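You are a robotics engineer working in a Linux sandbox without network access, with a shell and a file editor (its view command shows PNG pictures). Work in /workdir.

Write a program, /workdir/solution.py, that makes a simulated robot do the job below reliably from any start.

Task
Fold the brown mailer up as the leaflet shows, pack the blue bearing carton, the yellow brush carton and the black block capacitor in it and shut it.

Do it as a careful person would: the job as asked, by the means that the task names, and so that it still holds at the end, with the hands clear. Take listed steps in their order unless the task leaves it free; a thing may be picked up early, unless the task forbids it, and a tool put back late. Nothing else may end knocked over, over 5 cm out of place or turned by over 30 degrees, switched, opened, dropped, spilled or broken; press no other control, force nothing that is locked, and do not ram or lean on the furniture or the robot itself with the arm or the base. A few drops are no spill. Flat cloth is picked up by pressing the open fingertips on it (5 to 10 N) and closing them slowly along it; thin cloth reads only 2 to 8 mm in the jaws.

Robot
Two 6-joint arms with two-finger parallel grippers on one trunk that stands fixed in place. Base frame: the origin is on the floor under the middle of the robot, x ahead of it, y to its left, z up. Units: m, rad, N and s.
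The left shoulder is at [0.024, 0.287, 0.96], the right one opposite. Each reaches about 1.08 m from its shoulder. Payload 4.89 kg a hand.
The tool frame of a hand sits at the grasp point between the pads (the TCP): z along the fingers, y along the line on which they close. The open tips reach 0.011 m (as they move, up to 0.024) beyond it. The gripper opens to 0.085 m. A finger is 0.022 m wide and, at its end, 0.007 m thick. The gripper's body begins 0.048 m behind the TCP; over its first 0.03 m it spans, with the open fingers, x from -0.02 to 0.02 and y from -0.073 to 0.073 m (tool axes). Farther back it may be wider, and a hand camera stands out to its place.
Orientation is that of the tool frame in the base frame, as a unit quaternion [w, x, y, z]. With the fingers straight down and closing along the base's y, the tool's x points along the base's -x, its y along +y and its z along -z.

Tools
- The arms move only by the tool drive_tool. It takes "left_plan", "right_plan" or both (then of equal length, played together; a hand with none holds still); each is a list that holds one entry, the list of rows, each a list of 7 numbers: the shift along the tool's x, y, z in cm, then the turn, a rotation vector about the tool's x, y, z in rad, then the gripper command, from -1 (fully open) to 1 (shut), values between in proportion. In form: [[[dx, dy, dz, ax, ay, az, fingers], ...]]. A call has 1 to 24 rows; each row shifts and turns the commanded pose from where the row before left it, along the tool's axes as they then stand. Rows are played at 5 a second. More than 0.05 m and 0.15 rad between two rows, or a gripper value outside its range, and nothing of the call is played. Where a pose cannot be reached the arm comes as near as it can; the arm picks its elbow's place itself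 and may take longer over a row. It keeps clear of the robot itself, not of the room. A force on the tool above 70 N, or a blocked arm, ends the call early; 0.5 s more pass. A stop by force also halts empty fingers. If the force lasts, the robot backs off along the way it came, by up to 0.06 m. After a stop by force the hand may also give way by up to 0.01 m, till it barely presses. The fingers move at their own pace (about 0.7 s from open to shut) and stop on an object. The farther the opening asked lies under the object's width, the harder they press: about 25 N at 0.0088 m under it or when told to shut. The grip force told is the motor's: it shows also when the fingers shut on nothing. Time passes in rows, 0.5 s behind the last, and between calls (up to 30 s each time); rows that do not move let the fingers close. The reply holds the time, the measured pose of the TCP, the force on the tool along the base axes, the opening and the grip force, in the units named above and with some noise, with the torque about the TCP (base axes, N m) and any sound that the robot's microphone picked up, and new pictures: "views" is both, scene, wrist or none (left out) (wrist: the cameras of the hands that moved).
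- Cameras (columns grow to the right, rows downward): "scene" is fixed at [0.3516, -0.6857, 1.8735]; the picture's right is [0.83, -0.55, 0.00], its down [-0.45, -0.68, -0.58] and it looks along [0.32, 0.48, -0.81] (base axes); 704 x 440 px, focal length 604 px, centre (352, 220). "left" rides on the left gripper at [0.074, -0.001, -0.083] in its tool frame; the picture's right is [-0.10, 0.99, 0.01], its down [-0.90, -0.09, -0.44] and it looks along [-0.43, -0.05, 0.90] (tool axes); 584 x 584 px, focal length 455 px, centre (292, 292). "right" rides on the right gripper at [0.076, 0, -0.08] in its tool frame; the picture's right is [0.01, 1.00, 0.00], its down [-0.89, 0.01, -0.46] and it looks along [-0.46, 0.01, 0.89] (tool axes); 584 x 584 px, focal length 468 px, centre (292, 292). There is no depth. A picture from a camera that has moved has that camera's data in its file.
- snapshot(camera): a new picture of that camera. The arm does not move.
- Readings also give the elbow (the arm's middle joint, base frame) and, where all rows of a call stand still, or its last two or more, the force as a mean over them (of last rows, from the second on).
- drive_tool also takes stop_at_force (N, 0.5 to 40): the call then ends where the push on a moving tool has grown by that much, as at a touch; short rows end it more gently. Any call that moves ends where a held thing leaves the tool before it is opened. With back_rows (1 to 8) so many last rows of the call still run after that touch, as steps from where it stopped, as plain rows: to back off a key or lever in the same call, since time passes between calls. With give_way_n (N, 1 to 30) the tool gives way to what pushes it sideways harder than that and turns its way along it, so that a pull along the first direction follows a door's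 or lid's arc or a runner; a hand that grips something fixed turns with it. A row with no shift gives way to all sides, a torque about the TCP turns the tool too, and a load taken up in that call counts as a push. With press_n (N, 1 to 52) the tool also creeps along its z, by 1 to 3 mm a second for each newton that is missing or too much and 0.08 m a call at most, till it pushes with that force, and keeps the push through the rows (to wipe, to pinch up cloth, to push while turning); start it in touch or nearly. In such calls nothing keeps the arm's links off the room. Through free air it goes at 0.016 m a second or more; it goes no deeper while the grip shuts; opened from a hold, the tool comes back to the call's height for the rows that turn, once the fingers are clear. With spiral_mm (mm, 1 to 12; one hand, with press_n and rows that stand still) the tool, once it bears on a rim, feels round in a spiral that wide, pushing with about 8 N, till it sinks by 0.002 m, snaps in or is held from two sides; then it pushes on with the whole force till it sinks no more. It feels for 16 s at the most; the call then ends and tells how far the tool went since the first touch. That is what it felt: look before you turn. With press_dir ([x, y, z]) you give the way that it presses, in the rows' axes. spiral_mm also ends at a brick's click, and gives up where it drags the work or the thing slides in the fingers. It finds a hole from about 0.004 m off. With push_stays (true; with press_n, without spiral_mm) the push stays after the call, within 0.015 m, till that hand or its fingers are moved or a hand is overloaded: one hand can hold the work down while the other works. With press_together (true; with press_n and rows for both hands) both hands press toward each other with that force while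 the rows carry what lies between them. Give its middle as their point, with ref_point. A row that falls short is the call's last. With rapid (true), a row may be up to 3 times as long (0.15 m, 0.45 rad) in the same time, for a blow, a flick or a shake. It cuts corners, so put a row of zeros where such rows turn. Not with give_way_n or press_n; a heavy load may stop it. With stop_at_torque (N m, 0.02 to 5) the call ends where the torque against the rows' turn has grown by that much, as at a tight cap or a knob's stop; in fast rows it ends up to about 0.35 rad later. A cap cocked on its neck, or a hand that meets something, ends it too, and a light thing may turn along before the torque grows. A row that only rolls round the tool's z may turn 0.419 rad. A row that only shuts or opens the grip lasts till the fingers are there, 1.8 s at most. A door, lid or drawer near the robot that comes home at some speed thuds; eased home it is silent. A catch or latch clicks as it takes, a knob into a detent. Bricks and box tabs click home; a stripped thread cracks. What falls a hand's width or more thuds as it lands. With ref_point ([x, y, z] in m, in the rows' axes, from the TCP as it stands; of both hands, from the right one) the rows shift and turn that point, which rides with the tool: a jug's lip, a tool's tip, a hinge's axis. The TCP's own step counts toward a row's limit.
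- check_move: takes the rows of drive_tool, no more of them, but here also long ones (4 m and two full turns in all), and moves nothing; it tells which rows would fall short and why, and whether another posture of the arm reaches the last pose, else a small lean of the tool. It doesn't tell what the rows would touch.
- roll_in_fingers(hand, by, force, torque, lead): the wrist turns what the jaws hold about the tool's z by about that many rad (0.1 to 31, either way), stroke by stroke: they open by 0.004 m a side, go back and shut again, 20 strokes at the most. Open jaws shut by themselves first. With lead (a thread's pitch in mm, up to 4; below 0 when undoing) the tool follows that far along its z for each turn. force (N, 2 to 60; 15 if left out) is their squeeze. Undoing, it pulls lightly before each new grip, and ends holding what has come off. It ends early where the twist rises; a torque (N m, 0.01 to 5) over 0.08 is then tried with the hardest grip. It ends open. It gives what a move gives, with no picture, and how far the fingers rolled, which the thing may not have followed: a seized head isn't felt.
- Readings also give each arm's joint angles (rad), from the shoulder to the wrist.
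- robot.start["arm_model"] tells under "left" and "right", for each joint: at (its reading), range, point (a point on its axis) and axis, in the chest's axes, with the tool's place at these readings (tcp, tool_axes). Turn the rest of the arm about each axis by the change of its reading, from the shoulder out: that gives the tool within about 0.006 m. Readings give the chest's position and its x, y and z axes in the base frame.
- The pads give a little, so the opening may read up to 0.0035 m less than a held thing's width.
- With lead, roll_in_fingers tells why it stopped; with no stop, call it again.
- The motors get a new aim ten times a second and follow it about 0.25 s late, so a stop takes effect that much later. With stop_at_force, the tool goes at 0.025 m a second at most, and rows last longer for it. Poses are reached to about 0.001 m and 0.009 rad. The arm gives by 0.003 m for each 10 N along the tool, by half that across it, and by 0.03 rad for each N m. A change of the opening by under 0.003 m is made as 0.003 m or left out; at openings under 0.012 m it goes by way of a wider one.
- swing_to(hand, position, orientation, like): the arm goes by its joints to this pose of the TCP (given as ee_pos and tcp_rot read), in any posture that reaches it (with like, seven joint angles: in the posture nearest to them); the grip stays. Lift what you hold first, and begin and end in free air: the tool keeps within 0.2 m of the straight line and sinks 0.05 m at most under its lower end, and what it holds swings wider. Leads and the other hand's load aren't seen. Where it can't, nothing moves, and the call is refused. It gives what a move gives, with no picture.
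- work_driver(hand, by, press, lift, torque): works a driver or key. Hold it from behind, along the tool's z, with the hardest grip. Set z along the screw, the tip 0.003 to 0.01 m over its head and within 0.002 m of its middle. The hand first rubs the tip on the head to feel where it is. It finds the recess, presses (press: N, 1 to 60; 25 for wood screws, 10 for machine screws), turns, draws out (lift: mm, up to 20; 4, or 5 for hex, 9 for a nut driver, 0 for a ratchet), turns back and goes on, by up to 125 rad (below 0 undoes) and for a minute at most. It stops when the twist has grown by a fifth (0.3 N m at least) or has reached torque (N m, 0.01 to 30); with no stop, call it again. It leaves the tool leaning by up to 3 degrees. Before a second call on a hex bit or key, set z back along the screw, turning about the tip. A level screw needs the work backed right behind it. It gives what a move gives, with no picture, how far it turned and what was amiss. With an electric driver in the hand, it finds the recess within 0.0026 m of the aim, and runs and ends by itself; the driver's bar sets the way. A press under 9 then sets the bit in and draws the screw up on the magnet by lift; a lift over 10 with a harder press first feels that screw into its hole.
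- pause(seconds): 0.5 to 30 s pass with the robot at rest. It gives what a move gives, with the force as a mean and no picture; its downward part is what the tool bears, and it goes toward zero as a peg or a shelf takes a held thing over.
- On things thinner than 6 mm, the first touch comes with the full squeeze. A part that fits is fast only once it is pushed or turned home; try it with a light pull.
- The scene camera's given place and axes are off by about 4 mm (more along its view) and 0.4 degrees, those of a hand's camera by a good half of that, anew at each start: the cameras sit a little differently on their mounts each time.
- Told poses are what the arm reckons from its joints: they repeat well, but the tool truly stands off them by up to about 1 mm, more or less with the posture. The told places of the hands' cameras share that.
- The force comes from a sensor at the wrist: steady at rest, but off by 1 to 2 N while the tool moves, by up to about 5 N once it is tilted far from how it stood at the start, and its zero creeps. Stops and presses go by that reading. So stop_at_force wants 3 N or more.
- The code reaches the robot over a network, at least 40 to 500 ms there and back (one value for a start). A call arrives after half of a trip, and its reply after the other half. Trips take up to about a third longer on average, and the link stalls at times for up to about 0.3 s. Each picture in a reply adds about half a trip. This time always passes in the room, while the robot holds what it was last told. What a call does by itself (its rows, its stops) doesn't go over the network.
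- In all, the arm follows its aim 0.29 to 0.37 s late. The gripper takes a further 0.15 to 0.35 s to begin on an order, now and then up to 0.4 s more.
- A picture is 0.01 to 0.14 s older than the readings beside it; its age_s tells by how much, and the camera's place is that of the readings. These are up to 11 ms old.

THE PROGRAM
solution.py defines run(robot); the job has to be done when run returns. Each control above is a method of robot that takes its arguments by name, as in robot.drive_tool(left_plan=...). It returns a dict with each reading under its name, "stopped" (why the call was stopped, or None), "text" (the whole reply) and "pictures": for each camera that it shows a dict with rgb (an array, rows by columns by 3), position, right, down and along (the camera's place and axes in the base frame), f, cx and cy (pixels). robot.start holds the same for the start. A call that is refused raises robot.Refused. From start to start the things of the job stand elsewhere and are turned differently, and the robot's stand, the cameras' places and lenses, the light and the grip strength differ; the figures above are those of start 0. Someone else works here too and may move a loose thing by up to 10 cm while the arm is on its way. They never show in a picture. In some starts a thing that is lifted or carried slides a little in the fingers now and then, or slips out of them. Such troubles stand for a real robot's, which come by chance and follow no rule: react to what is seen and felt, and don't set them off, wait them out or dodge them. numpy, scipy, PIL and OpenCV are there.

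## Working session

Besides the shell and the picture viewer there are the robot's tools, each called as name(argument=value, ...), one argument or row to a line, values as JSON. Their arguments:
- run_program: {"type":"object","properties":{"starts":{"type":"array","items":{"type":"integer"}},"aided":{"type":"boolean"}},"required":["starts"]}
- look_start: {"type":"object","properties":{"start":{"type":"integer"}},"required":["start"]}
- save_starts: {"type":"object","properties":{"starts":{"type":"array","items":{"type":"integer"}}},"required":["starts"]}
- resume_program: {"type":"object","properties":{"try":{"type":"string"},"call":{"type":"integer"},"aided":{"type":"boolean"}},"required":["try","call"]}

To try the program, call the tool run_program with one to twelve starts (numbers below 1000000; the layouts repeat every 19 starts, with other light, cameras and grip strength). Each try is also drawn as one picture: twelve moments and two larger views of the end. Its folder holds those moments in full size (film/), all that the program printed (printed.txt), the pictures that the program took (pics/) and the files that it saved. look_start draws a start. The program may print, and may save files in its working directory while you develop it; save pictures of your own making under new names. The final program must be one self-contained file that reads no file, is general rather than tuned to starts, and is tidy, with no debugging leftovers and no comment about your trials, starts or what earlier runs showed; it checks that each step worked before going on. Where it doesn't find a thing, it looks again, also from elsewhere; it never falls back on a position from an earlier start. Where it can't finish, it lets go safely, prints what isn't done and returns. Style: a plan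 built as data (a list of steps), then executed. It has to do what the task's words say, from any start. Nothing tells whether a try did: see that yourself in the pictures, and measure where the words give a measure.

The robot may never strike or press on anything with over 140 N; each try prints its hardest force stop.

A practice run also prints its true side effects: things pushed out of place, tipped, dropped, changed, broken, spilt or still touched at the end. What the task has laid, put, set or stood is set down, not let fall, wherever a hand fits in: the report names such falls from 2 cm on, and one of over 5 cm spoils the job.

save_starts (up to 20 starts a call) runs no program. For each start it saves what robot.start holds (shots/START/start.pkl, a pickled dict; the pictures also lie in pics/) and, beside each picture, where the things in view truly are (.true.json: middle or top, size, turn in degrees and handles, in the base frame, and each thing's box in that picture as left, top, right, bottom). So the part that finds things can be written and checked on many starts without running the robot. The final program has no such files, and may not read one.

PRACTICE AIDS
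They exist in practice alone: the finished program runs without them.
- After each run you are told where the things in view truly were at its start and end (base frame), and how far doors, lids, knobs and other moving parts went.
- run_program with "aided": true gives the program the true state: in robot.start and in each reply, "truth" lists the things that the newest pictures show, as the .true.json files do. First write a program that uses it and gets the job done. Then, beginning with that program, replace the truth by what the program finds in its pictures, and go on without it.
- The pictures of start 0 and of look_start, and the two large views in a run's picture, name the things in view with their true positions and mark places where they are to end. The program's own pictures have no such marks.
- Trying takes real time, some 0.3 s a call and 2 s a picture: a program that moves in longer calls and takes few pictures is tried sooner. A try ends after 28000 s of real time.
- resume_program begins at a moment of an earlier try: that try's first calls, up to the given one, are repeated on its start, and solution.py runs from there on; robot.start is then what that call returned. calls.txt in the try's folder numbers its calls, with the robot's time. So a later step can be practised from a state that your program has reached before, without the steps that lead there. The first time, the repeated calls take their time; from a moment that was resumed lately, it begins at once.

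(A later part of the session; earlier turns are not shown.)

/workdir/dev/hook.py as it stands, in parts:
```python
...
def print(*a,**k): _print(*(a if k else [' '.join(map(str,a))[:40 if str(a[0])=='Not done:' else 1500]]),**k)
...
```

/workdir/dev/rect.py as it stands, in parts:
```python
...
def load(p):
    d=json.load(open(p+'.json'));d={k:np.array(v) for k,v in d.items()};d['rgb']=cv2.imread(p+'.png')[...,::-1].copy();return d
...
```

```bash
cd /workdir; ls runs/077_start6004 runs/077_start6004/pics | head -30; ls runs/077_start6004/pics/*.png | wc -l; sed -n 205,262p runs/077_start6004/calls.txt | cut -c1-150; cat runs/077_start6004/pics/$(ls runs/077_start6004/pics | grep json | tail -1)
```

```text
runs/077_start6004:
calls.txt
film
film.png
pics
printed.txt
solution.py

runs/077_start6004/pics:
000_left.json
000_left.png
000_right.json
000_right.png
000_scene.json
000_scene.png
001_scene.json
001_scene.png
002_left.json
002_left.png
003_right.json
003_right.png
011_scene.json
011_scene.png
012_left.json
012_left.png
013_right.json
013_right.png
015_scene.json
015_scene.png
016_left.json
98
205 400.0 s drive_tool
206 402.7 s drive_tool
207 404.0 s drive_tool
208 405.1 s pause
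209 408.2 s drive_tool
210 409.9 s drive_tool
211 410.0 s snapshot
212 413.7 s drive_tool
213 415.2 s drive_tool
214 416.7 s drive_tool
215 416.8 s snapshot
216 424.4 s drive_tool
217 424.4 s snapshot
218 426.0 s drive_tool
219 427.6 s drive_tool
220 429.9 s drive_tool
221 432.0 s drive_tool
222 433.0 s pause
223 433.1 s snapshot
224 434.6 s drive_tool
225 439.1 s drive_tool
226 439.3 s snapshot
227 439.4 s snapshot
228 442.3 s drive_tool
229 442.3 s snapshot
230 445.5 s drive_tool
231 447.2 s drive_tool
232 449.3 s drive_tool
233 451.8 s drive_tool
234 453.1 s drive_tool
235 454.2 s pause
236 457.5 s drive_tool
237 459.2 s drive_tool
238 459.3 s snapshot
239 462.4 s drive_tool
240 463.9 s drive_tool
241 465.5 s drive_tool
242 465.5 s snapshot
243 470.4 s drive_tool
244 470.5 s snapshot
245 472.0 s drive_tool
246 473.5 s drive_tool
247 475.8 s drive_tool
248 477.7 s drive_tool
249 478.7 s pause
250 480.0 s drive_tool
251 481.1 s pause
252 481.1 s snapshot
253 482.7 s drive_tool
254 485.6 s drive_tool
255 485.6 s snapshot
256 485.7 s snapshot
257 488.5 s drive_tool
258 488.6 s snapshot
259 491.7 s drive_tool
260 493.0 s drive_tool
261 495.3 s drive_tool
262 497.6 s drive_tool
{"position": [0.5935, -0.3054, 0.9965], "right": [-0.8516, 0.5194, -0.0712], "down": [0.3764, 0.7002, 0.6066], "along": [0.365, 0.4898, -0.7918], "f": 414.7, "cx": 292.0, "cy": 292.0, "age_s": 0.029}
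```

```bash
cd /workdir && cat > dev/t_packed.py <<'EOF'
import glob,json,sys,cv2,numpy as np
ims=[]
for d in sorted(glob.glob('/workdir/runs/'+sys.argv[1])):
    last=None
    for f in sorted(glob.glob(d+'/pics/*.json')):
        if 'scene' in f or 'true' in f: continue
        j=json.load(open(f))
        if j['along'][2]<-.85 and abs(j['along'][1])<.2 and j['along'][0]>.35 and .93<j['position'][2]<1.0: last=f
    im=cv2.resize(cv2.imread(last[:-4]+'png')[60:500],(400,300),interpolation=cv2.INTER_AREA)
    cv2.putText(im,d[-4:]+' '+last.split('/')[-1][:-5],(4,16),0,.55,(255,255,255),2)
    ims.append(im)
while len(ims)%4: ims.append(ims[0]*0)
cv2.imwrite('/tmp/a.png',np.vstack([np.hstack(ims[i:i+4]) for i in range(0,len(ims),4)]))
EOF
python3 dev/t_packed.py '077_*'
```

```text
(no output)
```

View /tmp/a.png

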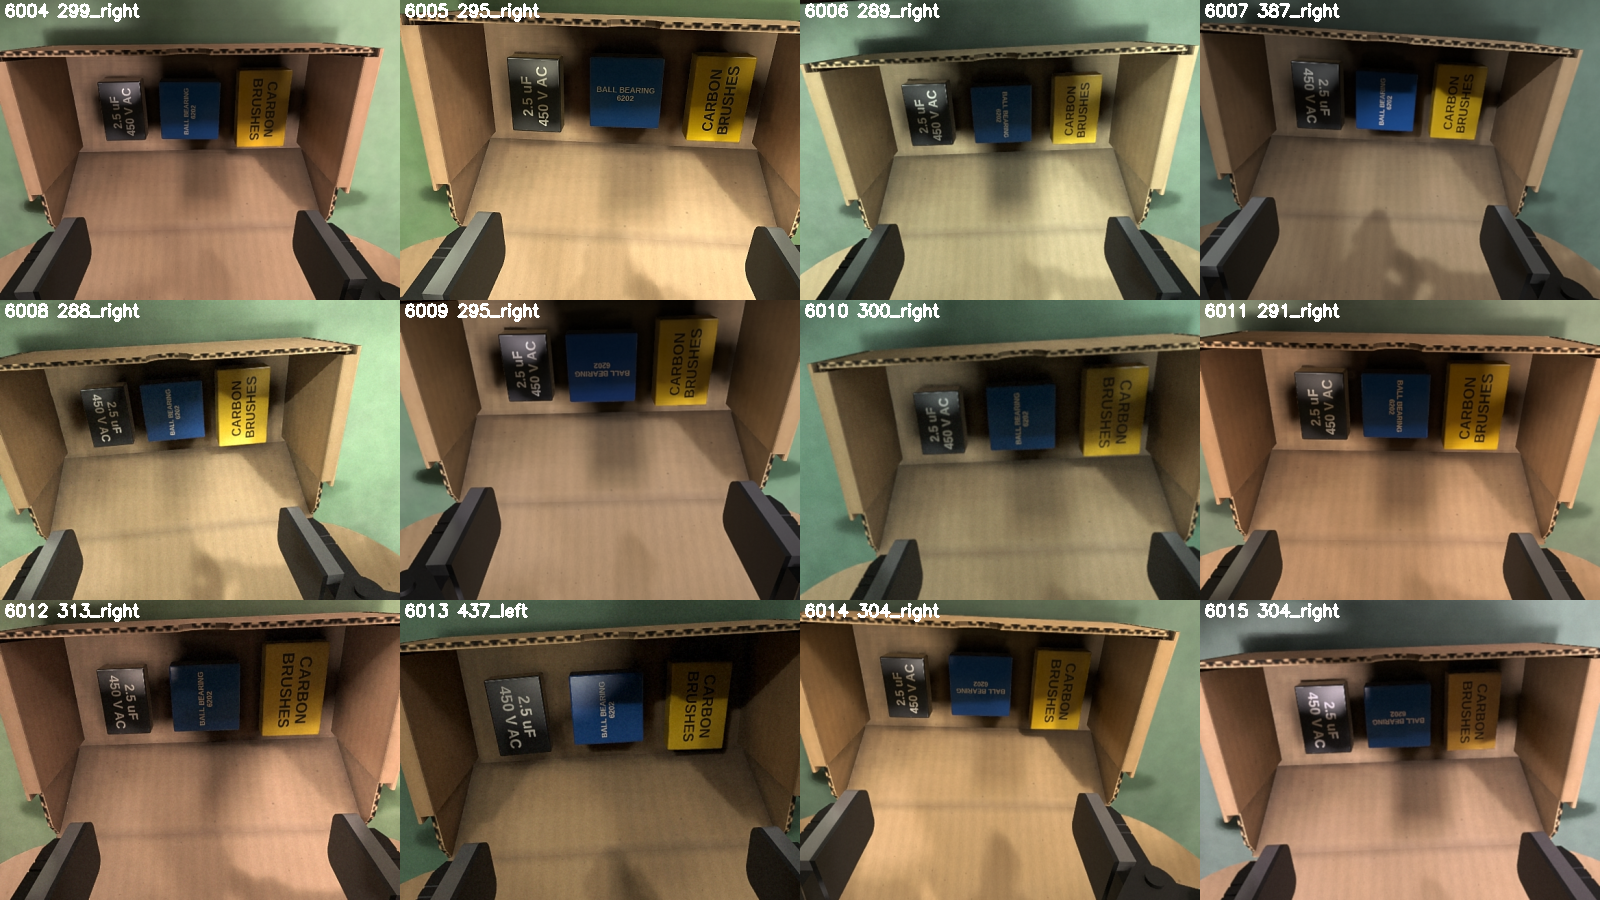

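```bash
cd /workdir && cmp solution.py dev/final_077.py && cmp solution.py runs/077_start6013/solution.py && echo "solution.py is the file that ran"; ls runs/077_start6013/film; cat runs/077_*/printed.txt | sort | uniq -c; cat runs/077_*/calls.txt | cut -d' ' -f4- | sort | uniq -c
python3 - <<'EOF'
import glob,json,cv2,numpy as np
ims=[]
for d in sorted(glob.glob('/workdir/runs/077_*')):
    seq=[]
    for f in sorted(glob.glob(d+'/pics/*.json')):
        n=f.split('/')[-1][:-5]; seq.append((int(n[:3]),n[4:]))
    scene={k for k,c in seq if c=='scene'}
    lone=[f'{k}' for k,c in seq if c!='scene' and not({k,k-1}&scene) and not (k-2 in scene and any(kk==k-1 for kk,_ in seq))]
    print(d[-4:],len(scene),'scene looks;',len(lone),'packing looks:',' '.join(lone))
    f=sorted(glob.glob(d+'/pics/*_scene.png'))[-1]
    im=cv2.resize(cv2.imread(f),(528,330),interpolation=cv2.INTER_AREA)
    cv2.putText(im,d[-4:],(4,18),0,.6,(255,255,255),2); ims.append(im)
cv2.imwrite('/tmp/ends.png',np.vstack([np.hstack(ims[i:i+3]) for i in range(0,12,3)]))
EOF
```

```text
solution.py is the file that ran
00_0s.png
01_99s.png
02_168s.png
03_354s.png
04_504s.png
05_672s.png
06_797s.png
07_1034s.png
08_1129s.png
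09_1209s.png
10_1303s.png
11_1402s.png
     12 The mailer is folded, packed and shut.
   3103 drive_tool
    234 pause
   1170 snapshot
     13 swing_to
6004 38 scene looks; 15 packing looks: 216 218 225 231 240 245 247 253 260 269 274 276 284 290 299
6005 38 scene looks; 15 packing looks: 214 216 223 229 238 243 245 251 258 267 272 274 280 286 295
6006 38 scene looks; 15 packing looks: 208 210 217 223 232 237 239 245 252 261 266 268 274 280 289
6007 38 scene looks; 15 packing looks: 307 309 315 322 331 336 338 344 350 359 363 366 372 378 387
6008 38 scene looks; 15 packing looks: 207 209 216 222 231 236 238 244 251 260 265 267 273 279 288
6009 38 scene looks; 15 packing looks: 214 216 223 229 238 243 245 251 258 267 272 274 280 286 295
6010 38 scene looks; 18 packing looks: 208 210 217 223 229 234 236 242 249 258 263 265 271 276 279 285 291 300
6011 38 scene looks; 15 packing looks: 211 213 220 226 235 240 242 248 254 263 268 270 276 282 291
6012 40 scene looks; 18 packing looks: 219 221 228 234 243 248 250 256 263 272 277 279 285 289 291 298 304 313
6013 41 scene looks; 23 packing looks: 291 294 307 310 316 331 334 340 343 353 361 364 370 386 389 395 398 408 416 418 424 427 437
6014 38 scene looks; 17 packing looks: 213 215 223 225 232 238 247 252 254 260 267 276 281 283 289 295 304
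6015 38 scene looks; 18 packing looks: 211 213 215 222 228 237 242 244 250 257 266 271 273 280 283 289 295 304
```

View /tmp/ends.png

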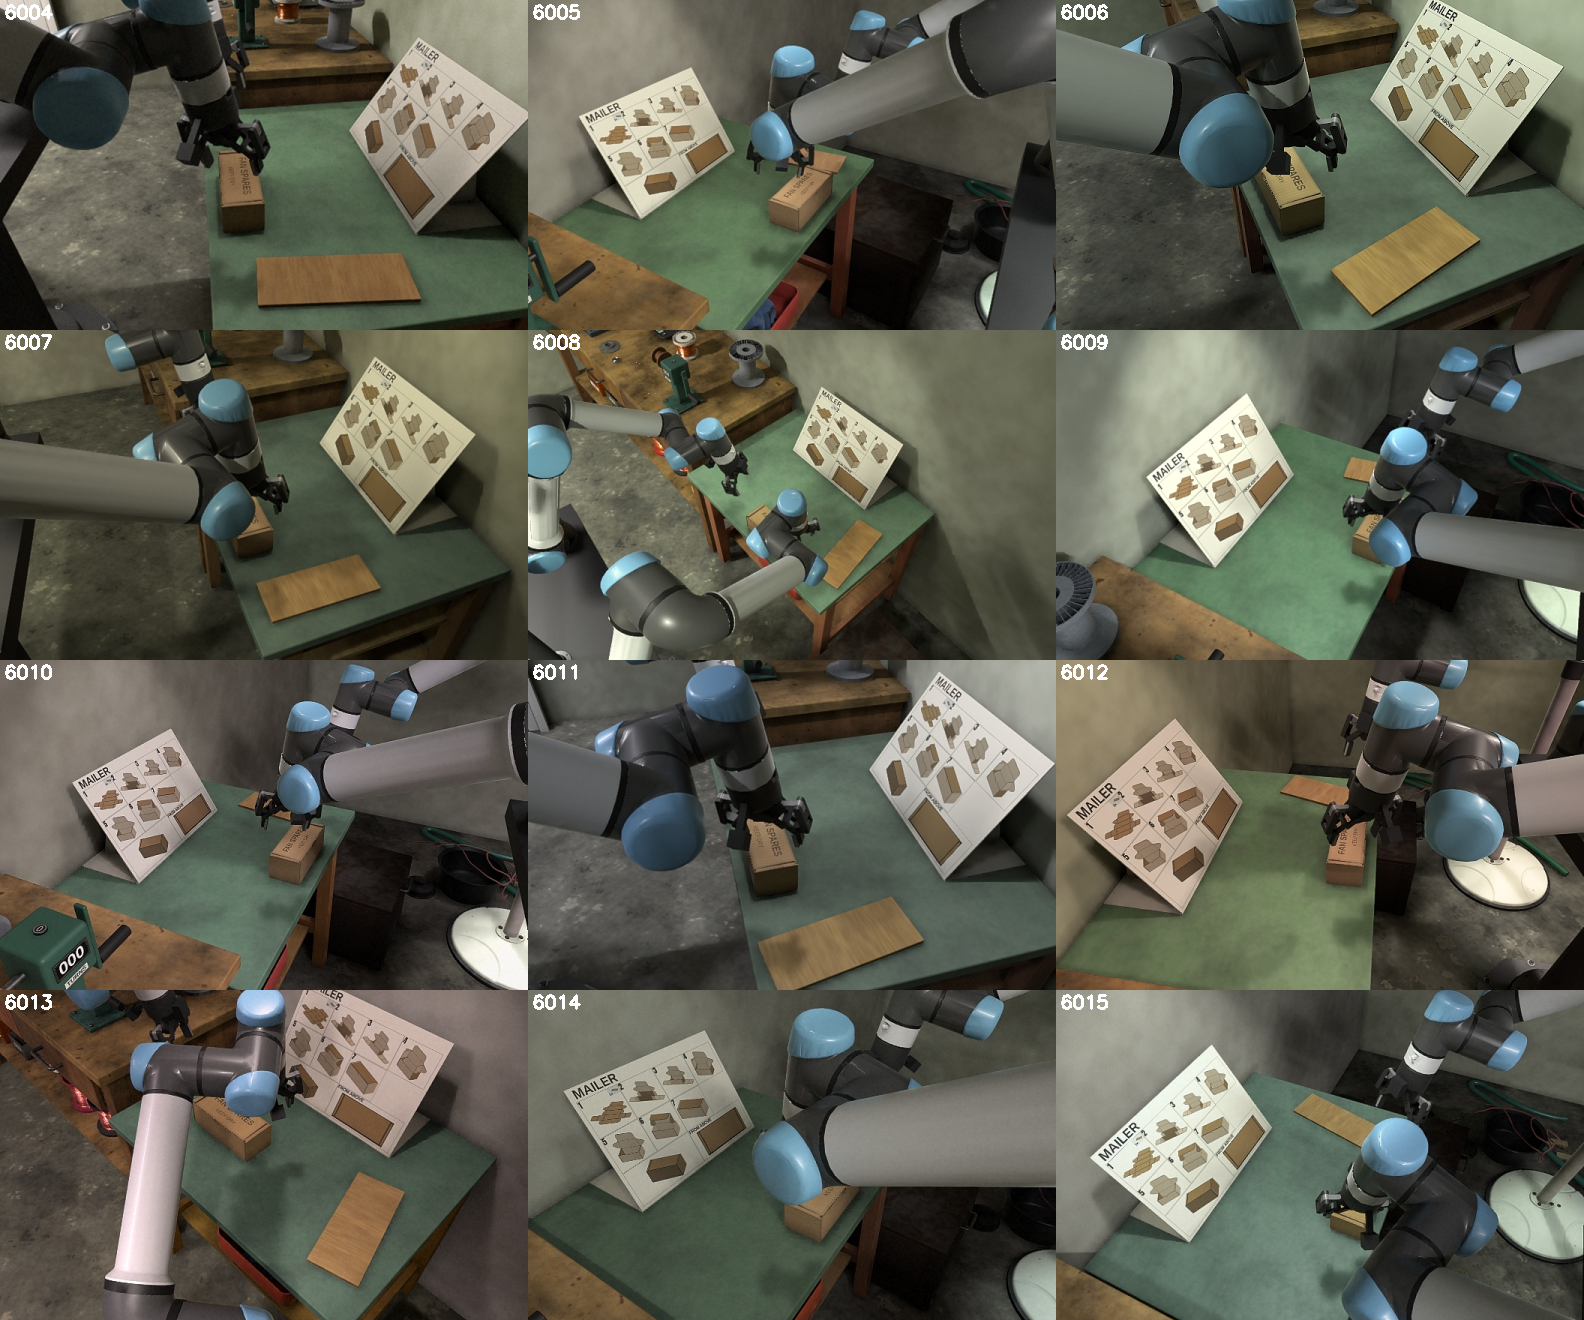

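View /workdir/runs/077_start6013/film.png

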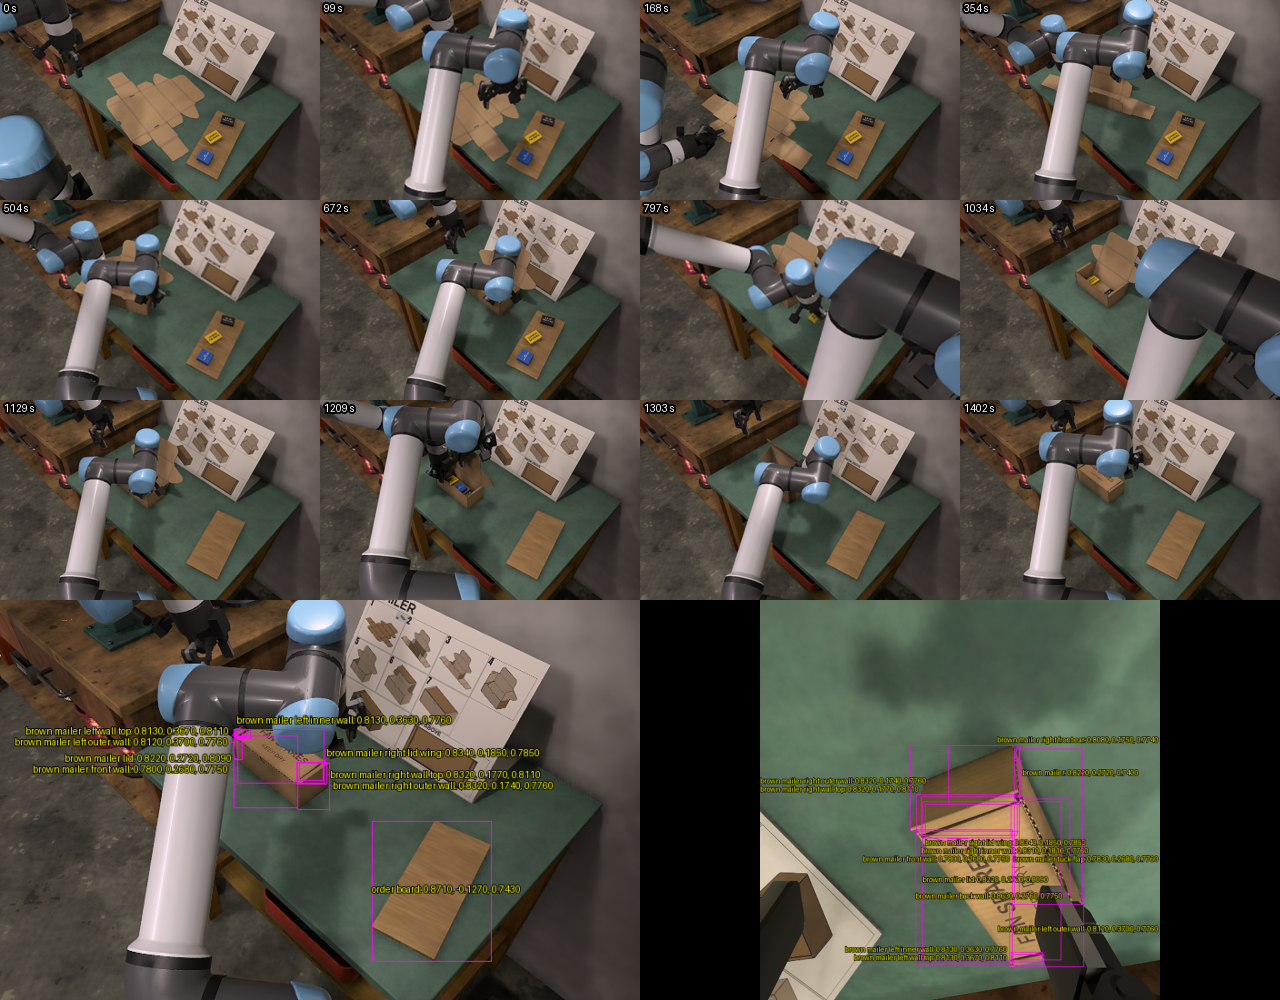

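```bash
cd /workdir && python3 - <<'EOF'
import glob,cv2,numpy as np
rows=[(6010,[223,229,234,263,265,271,276,279]),(6012,[277,279,285,289,291,298,304,313]),(6013,[291,294,307,310,316,331,334,340]),(6013,[343,353,361,364,370,386,389,395]),(6014,[213,215,223,225,232,238,247,252]),(6015,[211,213,215,222,271,273,280,283])]
out=[]
for s,ks in rows:
    r=[]
    for k in ks:
        f=glob.glob(f'runs/077_start{s}/pics/{k:03d}_*.png')[0]
        im=cv2.resize(cv2.imread(f),(230,230),interpolation=cv2.INTER_AREA)
        cv2.putText(im,f'{s} {k}',(4,16),0,.5,(255,255,255),2); r.append(im)
    out.append(np.hstack(r))
cv2.imwrite('/tmp/a.png',np.vstack(out))
EOF
for a in "6010 222 230" "6010 262 280" "6012 278 292" "6013 290 335" "6014 212 226" "6015 270 284"; do set -- $a; echo "== $1"; awk -v a=$2 -v b=$3 '$1>=a&&$1<=b{printf "%s:%s:%s ",$1,$2,substr($4,1,2)}' runs/077_start$1/calls.txt; echo; done; echo; grep -n swing_to runs/077_start6013/calls.txt | head -1
```

```text
== 6010
222:455.2:dr 223:457.9:dr 224:459.3:dr 225:460.4:pa 226:463.6:dr 227:465.3:dr 228:465.5:sn 229:468.9:dr 230:470.4:dr 
== 6010
262:520.6:dr 263:523.3:dr 264:524.7:dr 265:525.8:pa 266:528.5:dr 267:530.1:dr 268:530.2:sn 269:534.0:dr 270:535.5:dr 271:535.6:sn 272:535.8:sn 273:538.8:dr 274:540.6:dr 275:542.1:dr 276:543.9:dr 277:544.0:sn 278:544.2:sn 279:547.3:dr 280:548.2:dr 
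== 6012
278:547.3:dr 279:548.9:dr 280:549.0:sn 281:553.5:dr 282:555.2:dr 283:555.2:sn 284:555.4:sn 285:558.4:dr 286:560.2:dr 287:561.7:dr 288:563.5:dr 289:563.6:sn 290:563.7:sn 291:566.6:dr 292:567.5:dr 
== 6013
290:840.3:dr 291:842.5:dr 292:842.8:sn 293:845.4:dr 294:847.6:dr 295:850.2:dr 296:852.8:dr 297:854.2:pa 298:854.5:sn 299:856.4:dr 300:859.5:dr 301:859.8:sn 302:865.0:dr 303:867.0:dr 304:869.4:dr 305:871.7:dr 306:873.4:dr 307:874.7:pa 308:878.2:dr 309:880.1:dr 310:880.4:sn 311:887.1:dr 312:890.5:dr 313:890.9:sn 314:891.3:sn 315:893.5:dr 316:899.4:dr 317:905.2:dr 318:905.5:sn 319:914.1:dr 320:917.3:dr 321:917.7:sn 322:920.7:dr 323:923.0:dr 324:925.6:dr 325:928.3:dr 326:929.6:pa 327:929.9:sn 328:931.9:dr 329:937.7:dr 330:939.1:dr 331:942.7:dr 332:944.9:dr 333:946.2:pa 334:949.1:dr 335:955.6:dr 
== 6014
212:493.1:pa 213:496.4:dr 214:497.8:dr 215:498.1:sn 216:502.5:dr 217:504.3:dr 218:506.2:dr 219:506.5:sn 220:513.6:dr 221:513.9:sn 222:516.5:dr 223:518.3:dr 224:520.8:dr 225:523.4:dr 226:524.7:pa 
== 6015
270:544.2:dr 271:544.3:sn 272:548.0:dr 273:549.5:dr 274:549.6:sn 275:549.8:sn 276:552.7:dr 277:554.5:dr 278:556.1:dr 279:557.8:dr 280:557.9:sn 281:558.1:sn 282:561.0:dr 283:562.0:dr 284:562.0:sn 

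27:27 41.6 s swing_to
```

View /tmp/a.png

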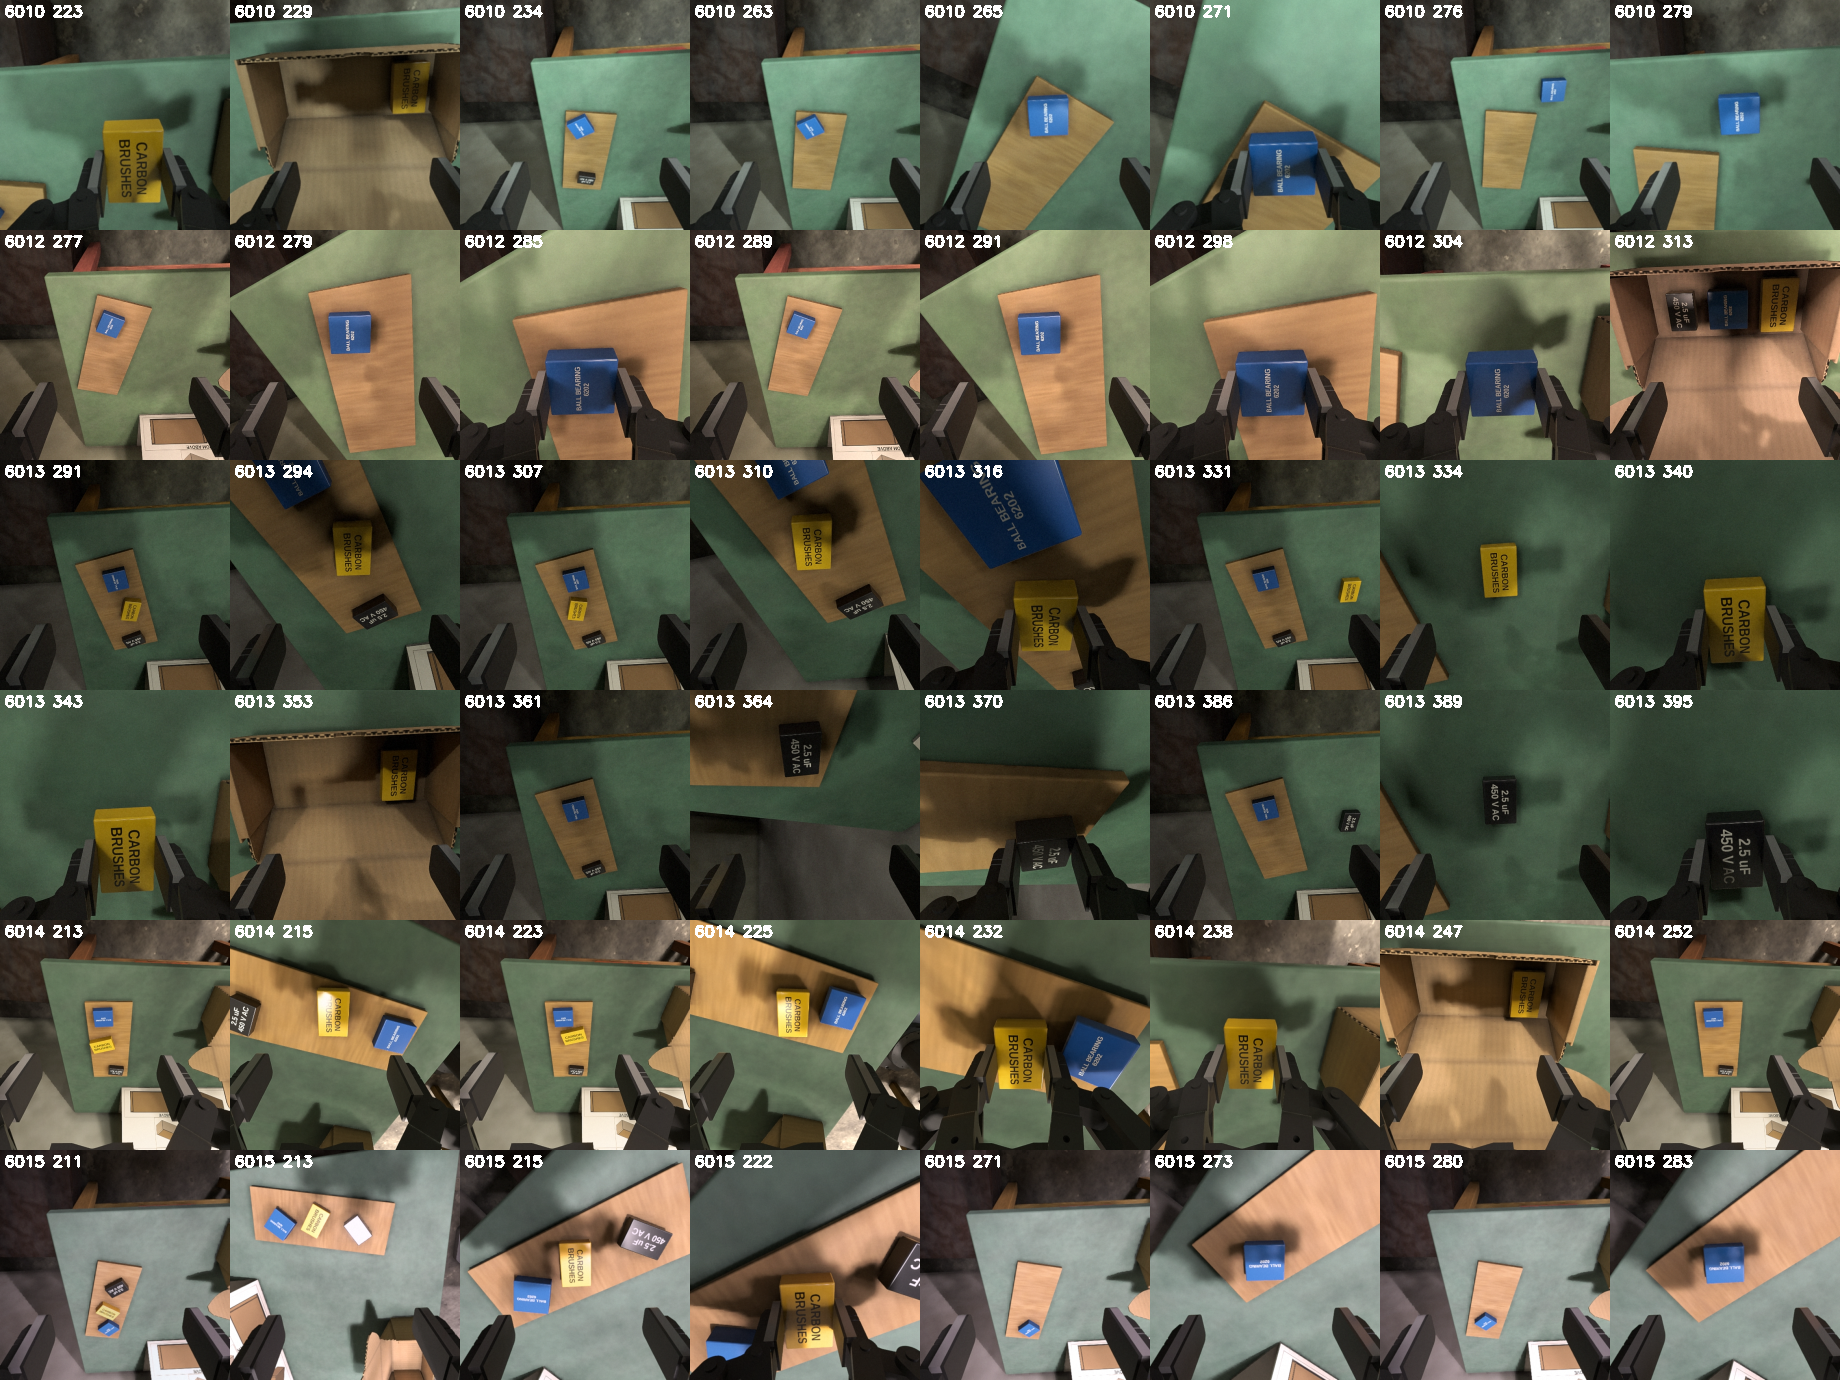

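```bash
cd /workdir
for s in 6004 6010 6012; do echo "== $s"; awk '$1>=205&&$1<=290{printf "%s",substr($4,1,1)}' runs/077_start$s/calls.txt; echo; done
awk '$1>=208&&$1<=232{printf "%s:%s:%s ",$1,$2,substr($4,1,2)}' runs/077_start6010/calls.txt; echo
grep -rh "leant on" runs/*/log.txt runs/*/printed.txt 2>/dev/null | grep -o ".\{0,80\}leant on.\{0,200\}" | sort | uniq -c | sort -rn | head -8
cat dev/fake3.py
```

```text
== 6004
dddpddsdddsdsddddpsddssdsdddddpddsdddsdsddddpdpsddssdsdddddpddsddssddddssddssdddddssdd
== 6010
sdsddddpsddssdsdddddpddsdddsdsddddpsddddsdsddddpsddssdsdddddpddsddssddddssddssdddddssd
== 6012
sdddddpddsdddsdsddddpsddssdsdddddpddsdddsdsddddpsdddsdsddddpsddssdsdddddpddsddssddddss
208:431.3:dr 209:432.9:dr 210:435.2:dr 211:437.4:dr 212:438.5:pa 213:438.6:sn 214:440.2:dr 215:444.7:dr 216:444.8:sn 217:445.0:sn 218:447.9:dr 219:448.1:sn 220:451.3:dr 221:453.1:dr 222:455.2:dr 223:457.9:dr 224:459.3:dr 225:460.4:pa 226:463.6:dr 227:465.3:dr 228:465.5:sn 229:468.9:dr 230:470.4:dr 231:472.1:dr 232:472.2:sn 
      4    ! ['the right forearm leant on something, up to 64 N', 'hardest press of base, trunk or arm so far: 64 N']
      1 uld meet the robot's body; short by 0.024 m and 0.105 rad)", 'the right forearm leant on something, up to 28 N', 'hardest press of base, trunk or arm so far: 82 N']
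      1 uld meet the robot's body; short by 0.024 m and 0.087 rad)", 'the right forearm leant on something, up to 6 N']
      1 uld meet the robot's body; short by 0.014 m and 0.052 rad)", 'the right forearm leant on something, up to 65 N', 'hardest press of base, trunk or arm so far: 58 N', 'arm was blocked (forearm on something outside); the commanded pose is now the measured one']
      1 uld meet the robot's body; short by 0.011 m and 0.035 rad)", 'the right forearm leant on something, up to 13 N']
      1 uld meet the robot's body; short by 0.007 m and 0.035 rad)", 'the right forearm leant on something, up to 28 N', 'hardest press of base, trunk or arm so far: 82 N']
      1 uld meet the robot's body; short by 0.006 m and 0.017 rad)", 'the right forearm leant on something, up to 50 N', 'hardest press of base, trunk or arm so far: 82 N'] [  6.6 -18.3 159.1 141.6  91.   -2.6]
      1 uld meet the robot's body; short by 0.003 m and 0.017 rad)", 'the right forearm leant on something, up to 64 N', 'hardest press of base, trunk or arm so far: 69 N']
# dry run with exact IK: NS=[..] layouts; V=step numbers to print in detail
exec(open('/workdir/dev/lib.py').read())
sys.path.insert(0,'/workdir/dev');import kin,ik
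np.set_printoptions(precision=0)
V=eval(os.environ.get('V','[]'))
def balls(q,side,w):
    c=ik.chain(q,side);P=[f[:3,3] for f in c];n=c[0][:3,1]*(-side);k=c[5][:3,0];z=c[7][:3,2];out=[]
    for a,b,r in((P[1],P[2],50),(P[2]+40*n,P[3],58),(P[3],P[4],42),(P[4]-50*n,P[5],42),(P[5]-50*k,P[6],42),(P[6]-50*z,P[7]-110*z,42)):
        out+=[(*x,r) for x in np.linspace(a,b,int(norm(b-a)/20)+2)]
    rc=finger_reach(w);L=[(76,0,-84,19),(50,0,-98,10),(-40,8,-80,16),(-40,-8,-80,16),(-40,0,-100,20),(0,0,-85,35)]
    for s in(-1,1): L+=[(0,s*(w/2+5),rc-z,11) for z in(11,22,33)]+[(0,s*(w/2+18),rc-48,16),(0,s*(w/4+35),-48,15),(0,s*(50+w/12),-66-w/8,14)]
    return np.array(out+[(*apply(c[7],l[:3]),l[3]) for l in L])
class Fake:
    Refused=KeyError
    def __init__(s,n):
        s.start,s.th,s.m0=shot(n);s.th={**shot(n+1007 if n<12 else n+988)[1],**s.th};s.st=dict(s.start,text='',stopped=None);s.tab=kin.TAB[n];s.flip=n==9;s.clear()
        if n in(3,9): s.put('right',ik.fk(np.delete(BACKHANDED_REST,2) if s.flip else (15,15,100,115,90,0)));s.start=dict(s.st)
    def put(s,h,T):
        side=1 if h=='left' else -1;fl=-1 if s.flip and side<0 else 1
        s.st[h+'_ee_pos']=T[:3,3]/1000;s.st[h+'_tcp_rot']=np.roll(Rotation.from_matrix(T[:3,:3]).as_quat(),1)
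        q,slack=ik.ik(T,side,fl,fl);s.st[h+'_joint angles']=np.radians(np.insert(q,2,0));return q,slack,side,fl
    def clear(s): s.m=dict(slack=999,lim=999,sine=999,gap=999,ly=999,low=999,leaf=999,tab=999)
    def low(s,k,v): s.m[k]=min(s.m[k],v);s.now[k]=min(s.now.get(k,999),v)
    def drive_tool(s,left_plan=None,right_plan=None,**k):
        s.now={};o=''
        for i in range(len((left_plan or right_plan)[0])):
            B={};o=''
            for h,pl in(('left',left_plan),('right',right_plan)):
                T=shift(*1000*np.array(s.st[h+'_ee_pos']));T[:3,:3]=Rotation.from_quat(np.roll(s.st[h+'_tcp_rot'],-1)).as_matrix()
                if pl:
                    r=np.array(pl[0][i])
                    if norm(r[:3])>5 or norm(r[3:6])>.15: print('ROW TOO LONG',step,h,r*10)
                    T=T@shift(*r[:3]*10)@turn(*np.degrees(r[3:6]));s.st[h+'_width']=(1-r[6])*.0425+.0035
                q,slack,side,fl=s.put(h,T);b=B[h]=balls(q,side,min(85,s.st[h+'_width']*1000))
                s.low('slack',slack+(28 if fl<0 else 0));s.low('lim',min(np.delete(np.minimum(q-ik.LO,ik.HI-q),2).min(),159-q[2])+(4.5 if fl<0 else 0));s.low('sine',100*abs(sin(q[4])))
                bb=b[np.hypot(b[:,0]-60,abs(b[:,1])-420)>260];bb=bb[bb[:,2]-bb[:,3]<1040]
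                if len(bb): s.low('low',(bb[:,0]-bb[:,3]-153+np.maximum(0,abs(bb[:,1])-250)).min())
                front=s.tab[0]-b[:,1]*np.tan(np.radians(s.tab[1]));bb=b[:-18][(b[:,0]+b[:,3]>front)[:-18]]
                if len(bb): s.low('tab',(bb[:,2]-bb[:,3]).min()-s.m0.frame[2,3])
                if s.flip:
                    z=b[:,2]-s.m0.frame[2,3];s.low('leaf',np.where(z<330,1082-.113*b[:,1]+.4*z-b[:,0]-b[:,3],999).min())
                o+=f' {h[0]}{apply(T,(0,0,24))-(0,0,s.m0.frame[2,3])} z{T[:2,2]*57}'+(f' q{q}' if fl<0 or not s.flip else '')
            s.low('gap',kin.gap(B['left'],B['right']))
            b=B['left'];b=b[(b[:,2]-b[:,3]<1080)&(b[:,0]+b[:,3]>s.tab[0]-s.tab[2]*np.tan(np.radians(s.tab[1]))-80)]
            if len(b): s.low('ly',-(b[:,1]+b[:,3]-s.tab[2]-120*(b[:,2]-b[:,3]>890)).max())
        if s.flip and job.table is not None:
            fr=job.mailer.panel_frames();P=np.vstack([apply(f,p.outline) for f,p in zip(fr,PANELS.values())])-(0,0,s.m0.frame[2,3]);lo=P[(P[:,2]<35)&(P[:,0]>680)]
            for k,v in(('mleaf',(1082-.113*P[:,1]+.4*P[:,2]-P[:,0]).min()),('mboard',(lo[:,1]+100-.187*(lo[:,0]-700)).min()),('mleft',540-P[:,1].max()),('mfront',job.mailer.frame[0,3]-646+.05*job.mailer.frame[1,3]-30)): s.m.setdefault(k,999);s.low(k,v)
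        if step in V: print('    ',job.mailer.frame[:2,3],o,bad(s.now))
        return dict(s.st)
    def pause(s,seconds): return dict(s.st)
LIM=dict(slack=30,lim=5,sine=50,gap=30,ly=20,low=20,leaf=25,tab=20,mleaf=25,mboard=15,mleft=10,mfront=10)
def bad(m): return ' '.join(f'{k}={v:.0f}' for k,v in m.items() if v<LIM[k])
NS=eval(os.environ.get('NS','[i for i in range(19) if i!=9]'));logs=[]
Job.view=lambda *a:None;locate=lambda *a,**k:None;agreement=lambda *a:999;learn_tints=lambda *a:None
refine=track=lambda v,m,*a,**k:m;search=lambda *a:f.m0;offset_in_jaws=lambda *a:0;colour_of=lambda *a:None;fit_block=lambda v,s,c:find_thing(v,c);find_blocks=lambda v,c,fl,*a:[Block(fl@shift(0,dict(yellow=52,black=-52,blue=0)[c],0),1,1,1)]
find_table_edge=lambda *a:standing(f.tab[0],0,f.m0.frame[2,3],f.tab[1]);find_board_edge=lambda *a:f.tab[3]-100*sin(f.tab[1])
def find_thing(v,c,*a):
    t=[t for n,t in f.th.items() if n.startswith(c) and 'size' in t][0];sz=np.array(t['size'])*1000
    return Block(standing(*np.array(t['centre'])*1000-(0,0,8),t['yaw']+90*(sz[0]<sz[1])),sz[:2].max(),sz[:2].min(),1)
if os.path.exists('/workdir/dev/fake_extra.py'): exec(open('/workdir/dev/fake_extra.py').read())
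exec(os.environ.get('X',''))
for n in NS:
    f=Fake(n);job=Job(f);logs.append([])
    if f.flip: job.lead,job.aid=job.hands
    for step,st in enumerate(PLAN):
        if step>int(os.environ.get('TO',99)): break
        if step and not(f.flip and st.action is pack and os.environ.get('NOPACK')):
            if st.action(job,*st.arguments) is False and st.action is pack: st.action(job,*st.arguments)
        if len(NS)==1: print(step,st.text,job.mailer and job.mailer.frame[:2,3],bad(f.m))
        logs[-1].append(f.m);f.clear()
        if st.action is feel_table: job.mailer=f.m0
for i,st in enumerate(PLAN[:len(logs[0])] if len(NS)>1 else ()):
    o=''
    for k in logs[0][i]:
        v=np.array([l[i][k] for l in logs]);o+=''.join(f' {k} {v[j]:.0f}@{NS[j]}' for j in v.argsort()[:2] if v[j]<LIM[k])
    if o: print(i,st.text,o)
```

```bash
cd /workdir; rm -rf /tmp/dev_bak7; cp -r dev /tmp/dev_bak7
for s in 6004 6005 6006 6007 6008 6009 6010 6011 6012 6013 6014 6015; do printf "$s "; awk '{printf "%s",substr($4,1,1)}' runs/077_start$s/calls.txt | grep -o "sdddddpdd*s" | wc -l; done
awk '$1>=176&&$1<=206{printf "%s:%s:%s ",$1,$2,substr($4,1,2)}' runs/077_start6010/calls.txt; echo
sed -i "s/s.flip=n==9;/s.flip=n in eval(os.environ.get('FLIP','[9]'));/" dev/fake3.py
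export OMP_NUM_THREADS=1; python3 -c "
import sys;sys.path.insert(0,'dev');import kin;print(kin.TAB[3],kin.TAB[9])"
(NS=[9] python3 dev/fake3.py > /tmp/f9.txt 2>&1 &) ; FLIP=[3,9] NS=[3] python3 dev/fake3.py > /tmp/f3.txt 2>&1; sleep 5; echo LAYOUT 9; cut -c1-150 /tmp/f9.txt; echo LAYOUT 3; cut -c1-150 /tmp/f3.txt
```

```text
6004 3
6005 3
6006 3
6007 3
6008 3
6009 3
6010 2
6011 3
6012 3
6013 4
6014 3
6015 3
176:371.3:dr 177:371.4:sn 178:371.6:sn 179:375.1:dr 180:377.6:dr 181:377.8:sn 182:384.4:dr 183:384.6:sn 184:386.3:dr 185:387.9:dr 186:390.2:dr 187:392.2:dr 188:393.3:pa 189:393.4:sn 190:395.1:dr 191:399.0:dr 192:399.1:sn 193:399.3:sn 194:402.1:dr 195:402.2:sn 196:405.6:dr 197:407.3:dr 198:410.0:dr 199:412.7:dr 200:414.2:dr 201:414.3:sn 202:418.7:dr 203:420.3:dr 204:421.8:dr 205:421.9:sn 206:428.9:dr 
(595, 5, 505, -90) (646, 3, 527, -95)
LAYOUT 9
0 bring the elbows forward None 
1 find the flat mailer [753. 157.] 
2 feel the height of the table [753. 157.] 
3 survey the table [753. 157.] 
4 slide the front wall over the edge [699. 178.] mboard=-4
5 grip the front wall [699. 178.] gap=14
6 fold up the back wall [712. 178.] lim=4 gap=10 low=15 mfront=-45
7 fold up the front wall [712. 178.] 
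8 have the mailer in the right hand [788. 231.] 
9 fold in the left back ear [788. 231.] 
10 fold in the left front ear [788. 231.] 
11 pass the mailer to the left hand [788. 231.] 
12 fold in the right back ear [800. 239.] 
13 fold in the right front ear [782. 228.] 
14 lift the right side flap [779. 231.] lim=5
15 roll the right side wall in [760. 223.] gap=17
16 make room at the left [723.  59.] 
17 pass the mailer to the right hand [885. 141.] 
18 lift the left side flap [887. 144.] ly=-38
19 roll the left side wall in [887. 144.] ly=-12
20 make room beside the board [817. 247.] 
21 let the tray stand by itself [817. 247.] 
22 pack the yellow brush carton [817. 247.] slack=20 low=-8
23 pack the black block capacitor [817. 247.] slack=8 low=15
24 pack the blue bearing carton [817. 247.] slack=22 low=-26
25 take the tray by its front wall [817. 247.] 
26 bring the tray between the hands [817. 247.] 
27 stand the lid up [817. 247.] 
28 fold in the first wing [817. 247.] ly=17
29 take the tray in the other hand [817. 247.] 
30 fold in the second wing [884. 293.] gap=28
31 hold the tray by its side wall [837. 265.] 
32 bend the tuck flap [837. 265.] 
33 crease the tuck flap [837. 265.] 
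34 shut the lid [837. 265.] 
35 press the lid home [837. 265.] 
36 take the hands away [837. 265.] 
LAYOUT 3
0 bring the elbows forward None 
1 find the flat mailer [705. 180.] 
2 feel the height of the table [705. 180.] 
3 survey the table [705. 180.] 
4 slide the front wall over the edge [641. 181.] mfront=-26
5 grip the front wall [641. 181.] lim=-4 mfront=-26
6 fold up the back wall [654. 182.] lim=3 gap=6 low=7 mfront=-56
7 fold up the front wall [654. 182.] mfront=-13
8 have the mailer in the right hand [765. 261.] 
9 fold in the left back ear [765. 261.] ly=-2
10 fold in the left front ear [765. 261.] 
11 pass the mailer to the left hand [765. 261.] 
12 fold in the right back ear [776. 270.] 
13 fold in the right front ear [760. 259.] 
14 lift the right side flap [757. 262.] lim=4 ly=-0
15 roll the right side wall in [738. 254.] gap=18
16 make room at the left [719.  83.] 
17 pass the mailer to the right hand [872. 166.] 
18 lift the left side flap [873. 169.] ly=-74
19 roll the left side wall in [873. 169.] ly=-52
20 make room beside the board [793. 280.] 
21 let the tray stand by itself [793. 280.] 
22 pack the yellow brush carton [793. 280.] slack=22 low=-18
23 pack the black block capacitor [793. 280.] slack=18 low=-12
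24 pack the blue bearing carton [793. 280.] low=-34
25 take the tray by its front wall [793. 280.] 
26 bring the tray between the hands [793. 280.] 
27 stand the lid up [793. 280.] 
28 fold in the first wing [793. 280.] ly=-32
29 take the tray in the other hand [793. 280.] 
30 fold in the second wing [855. 327.] gap=28
31 hold the tray by its side wall [810. 297.] 
32 bend the tuck flap [810. 297.] 
33 crease the tuck flap [810. 297.] 
34 shut the lid [810. 297.] 
35 press the lid home [810. 297.] 
36 take the hands away [810. 297.] 
```

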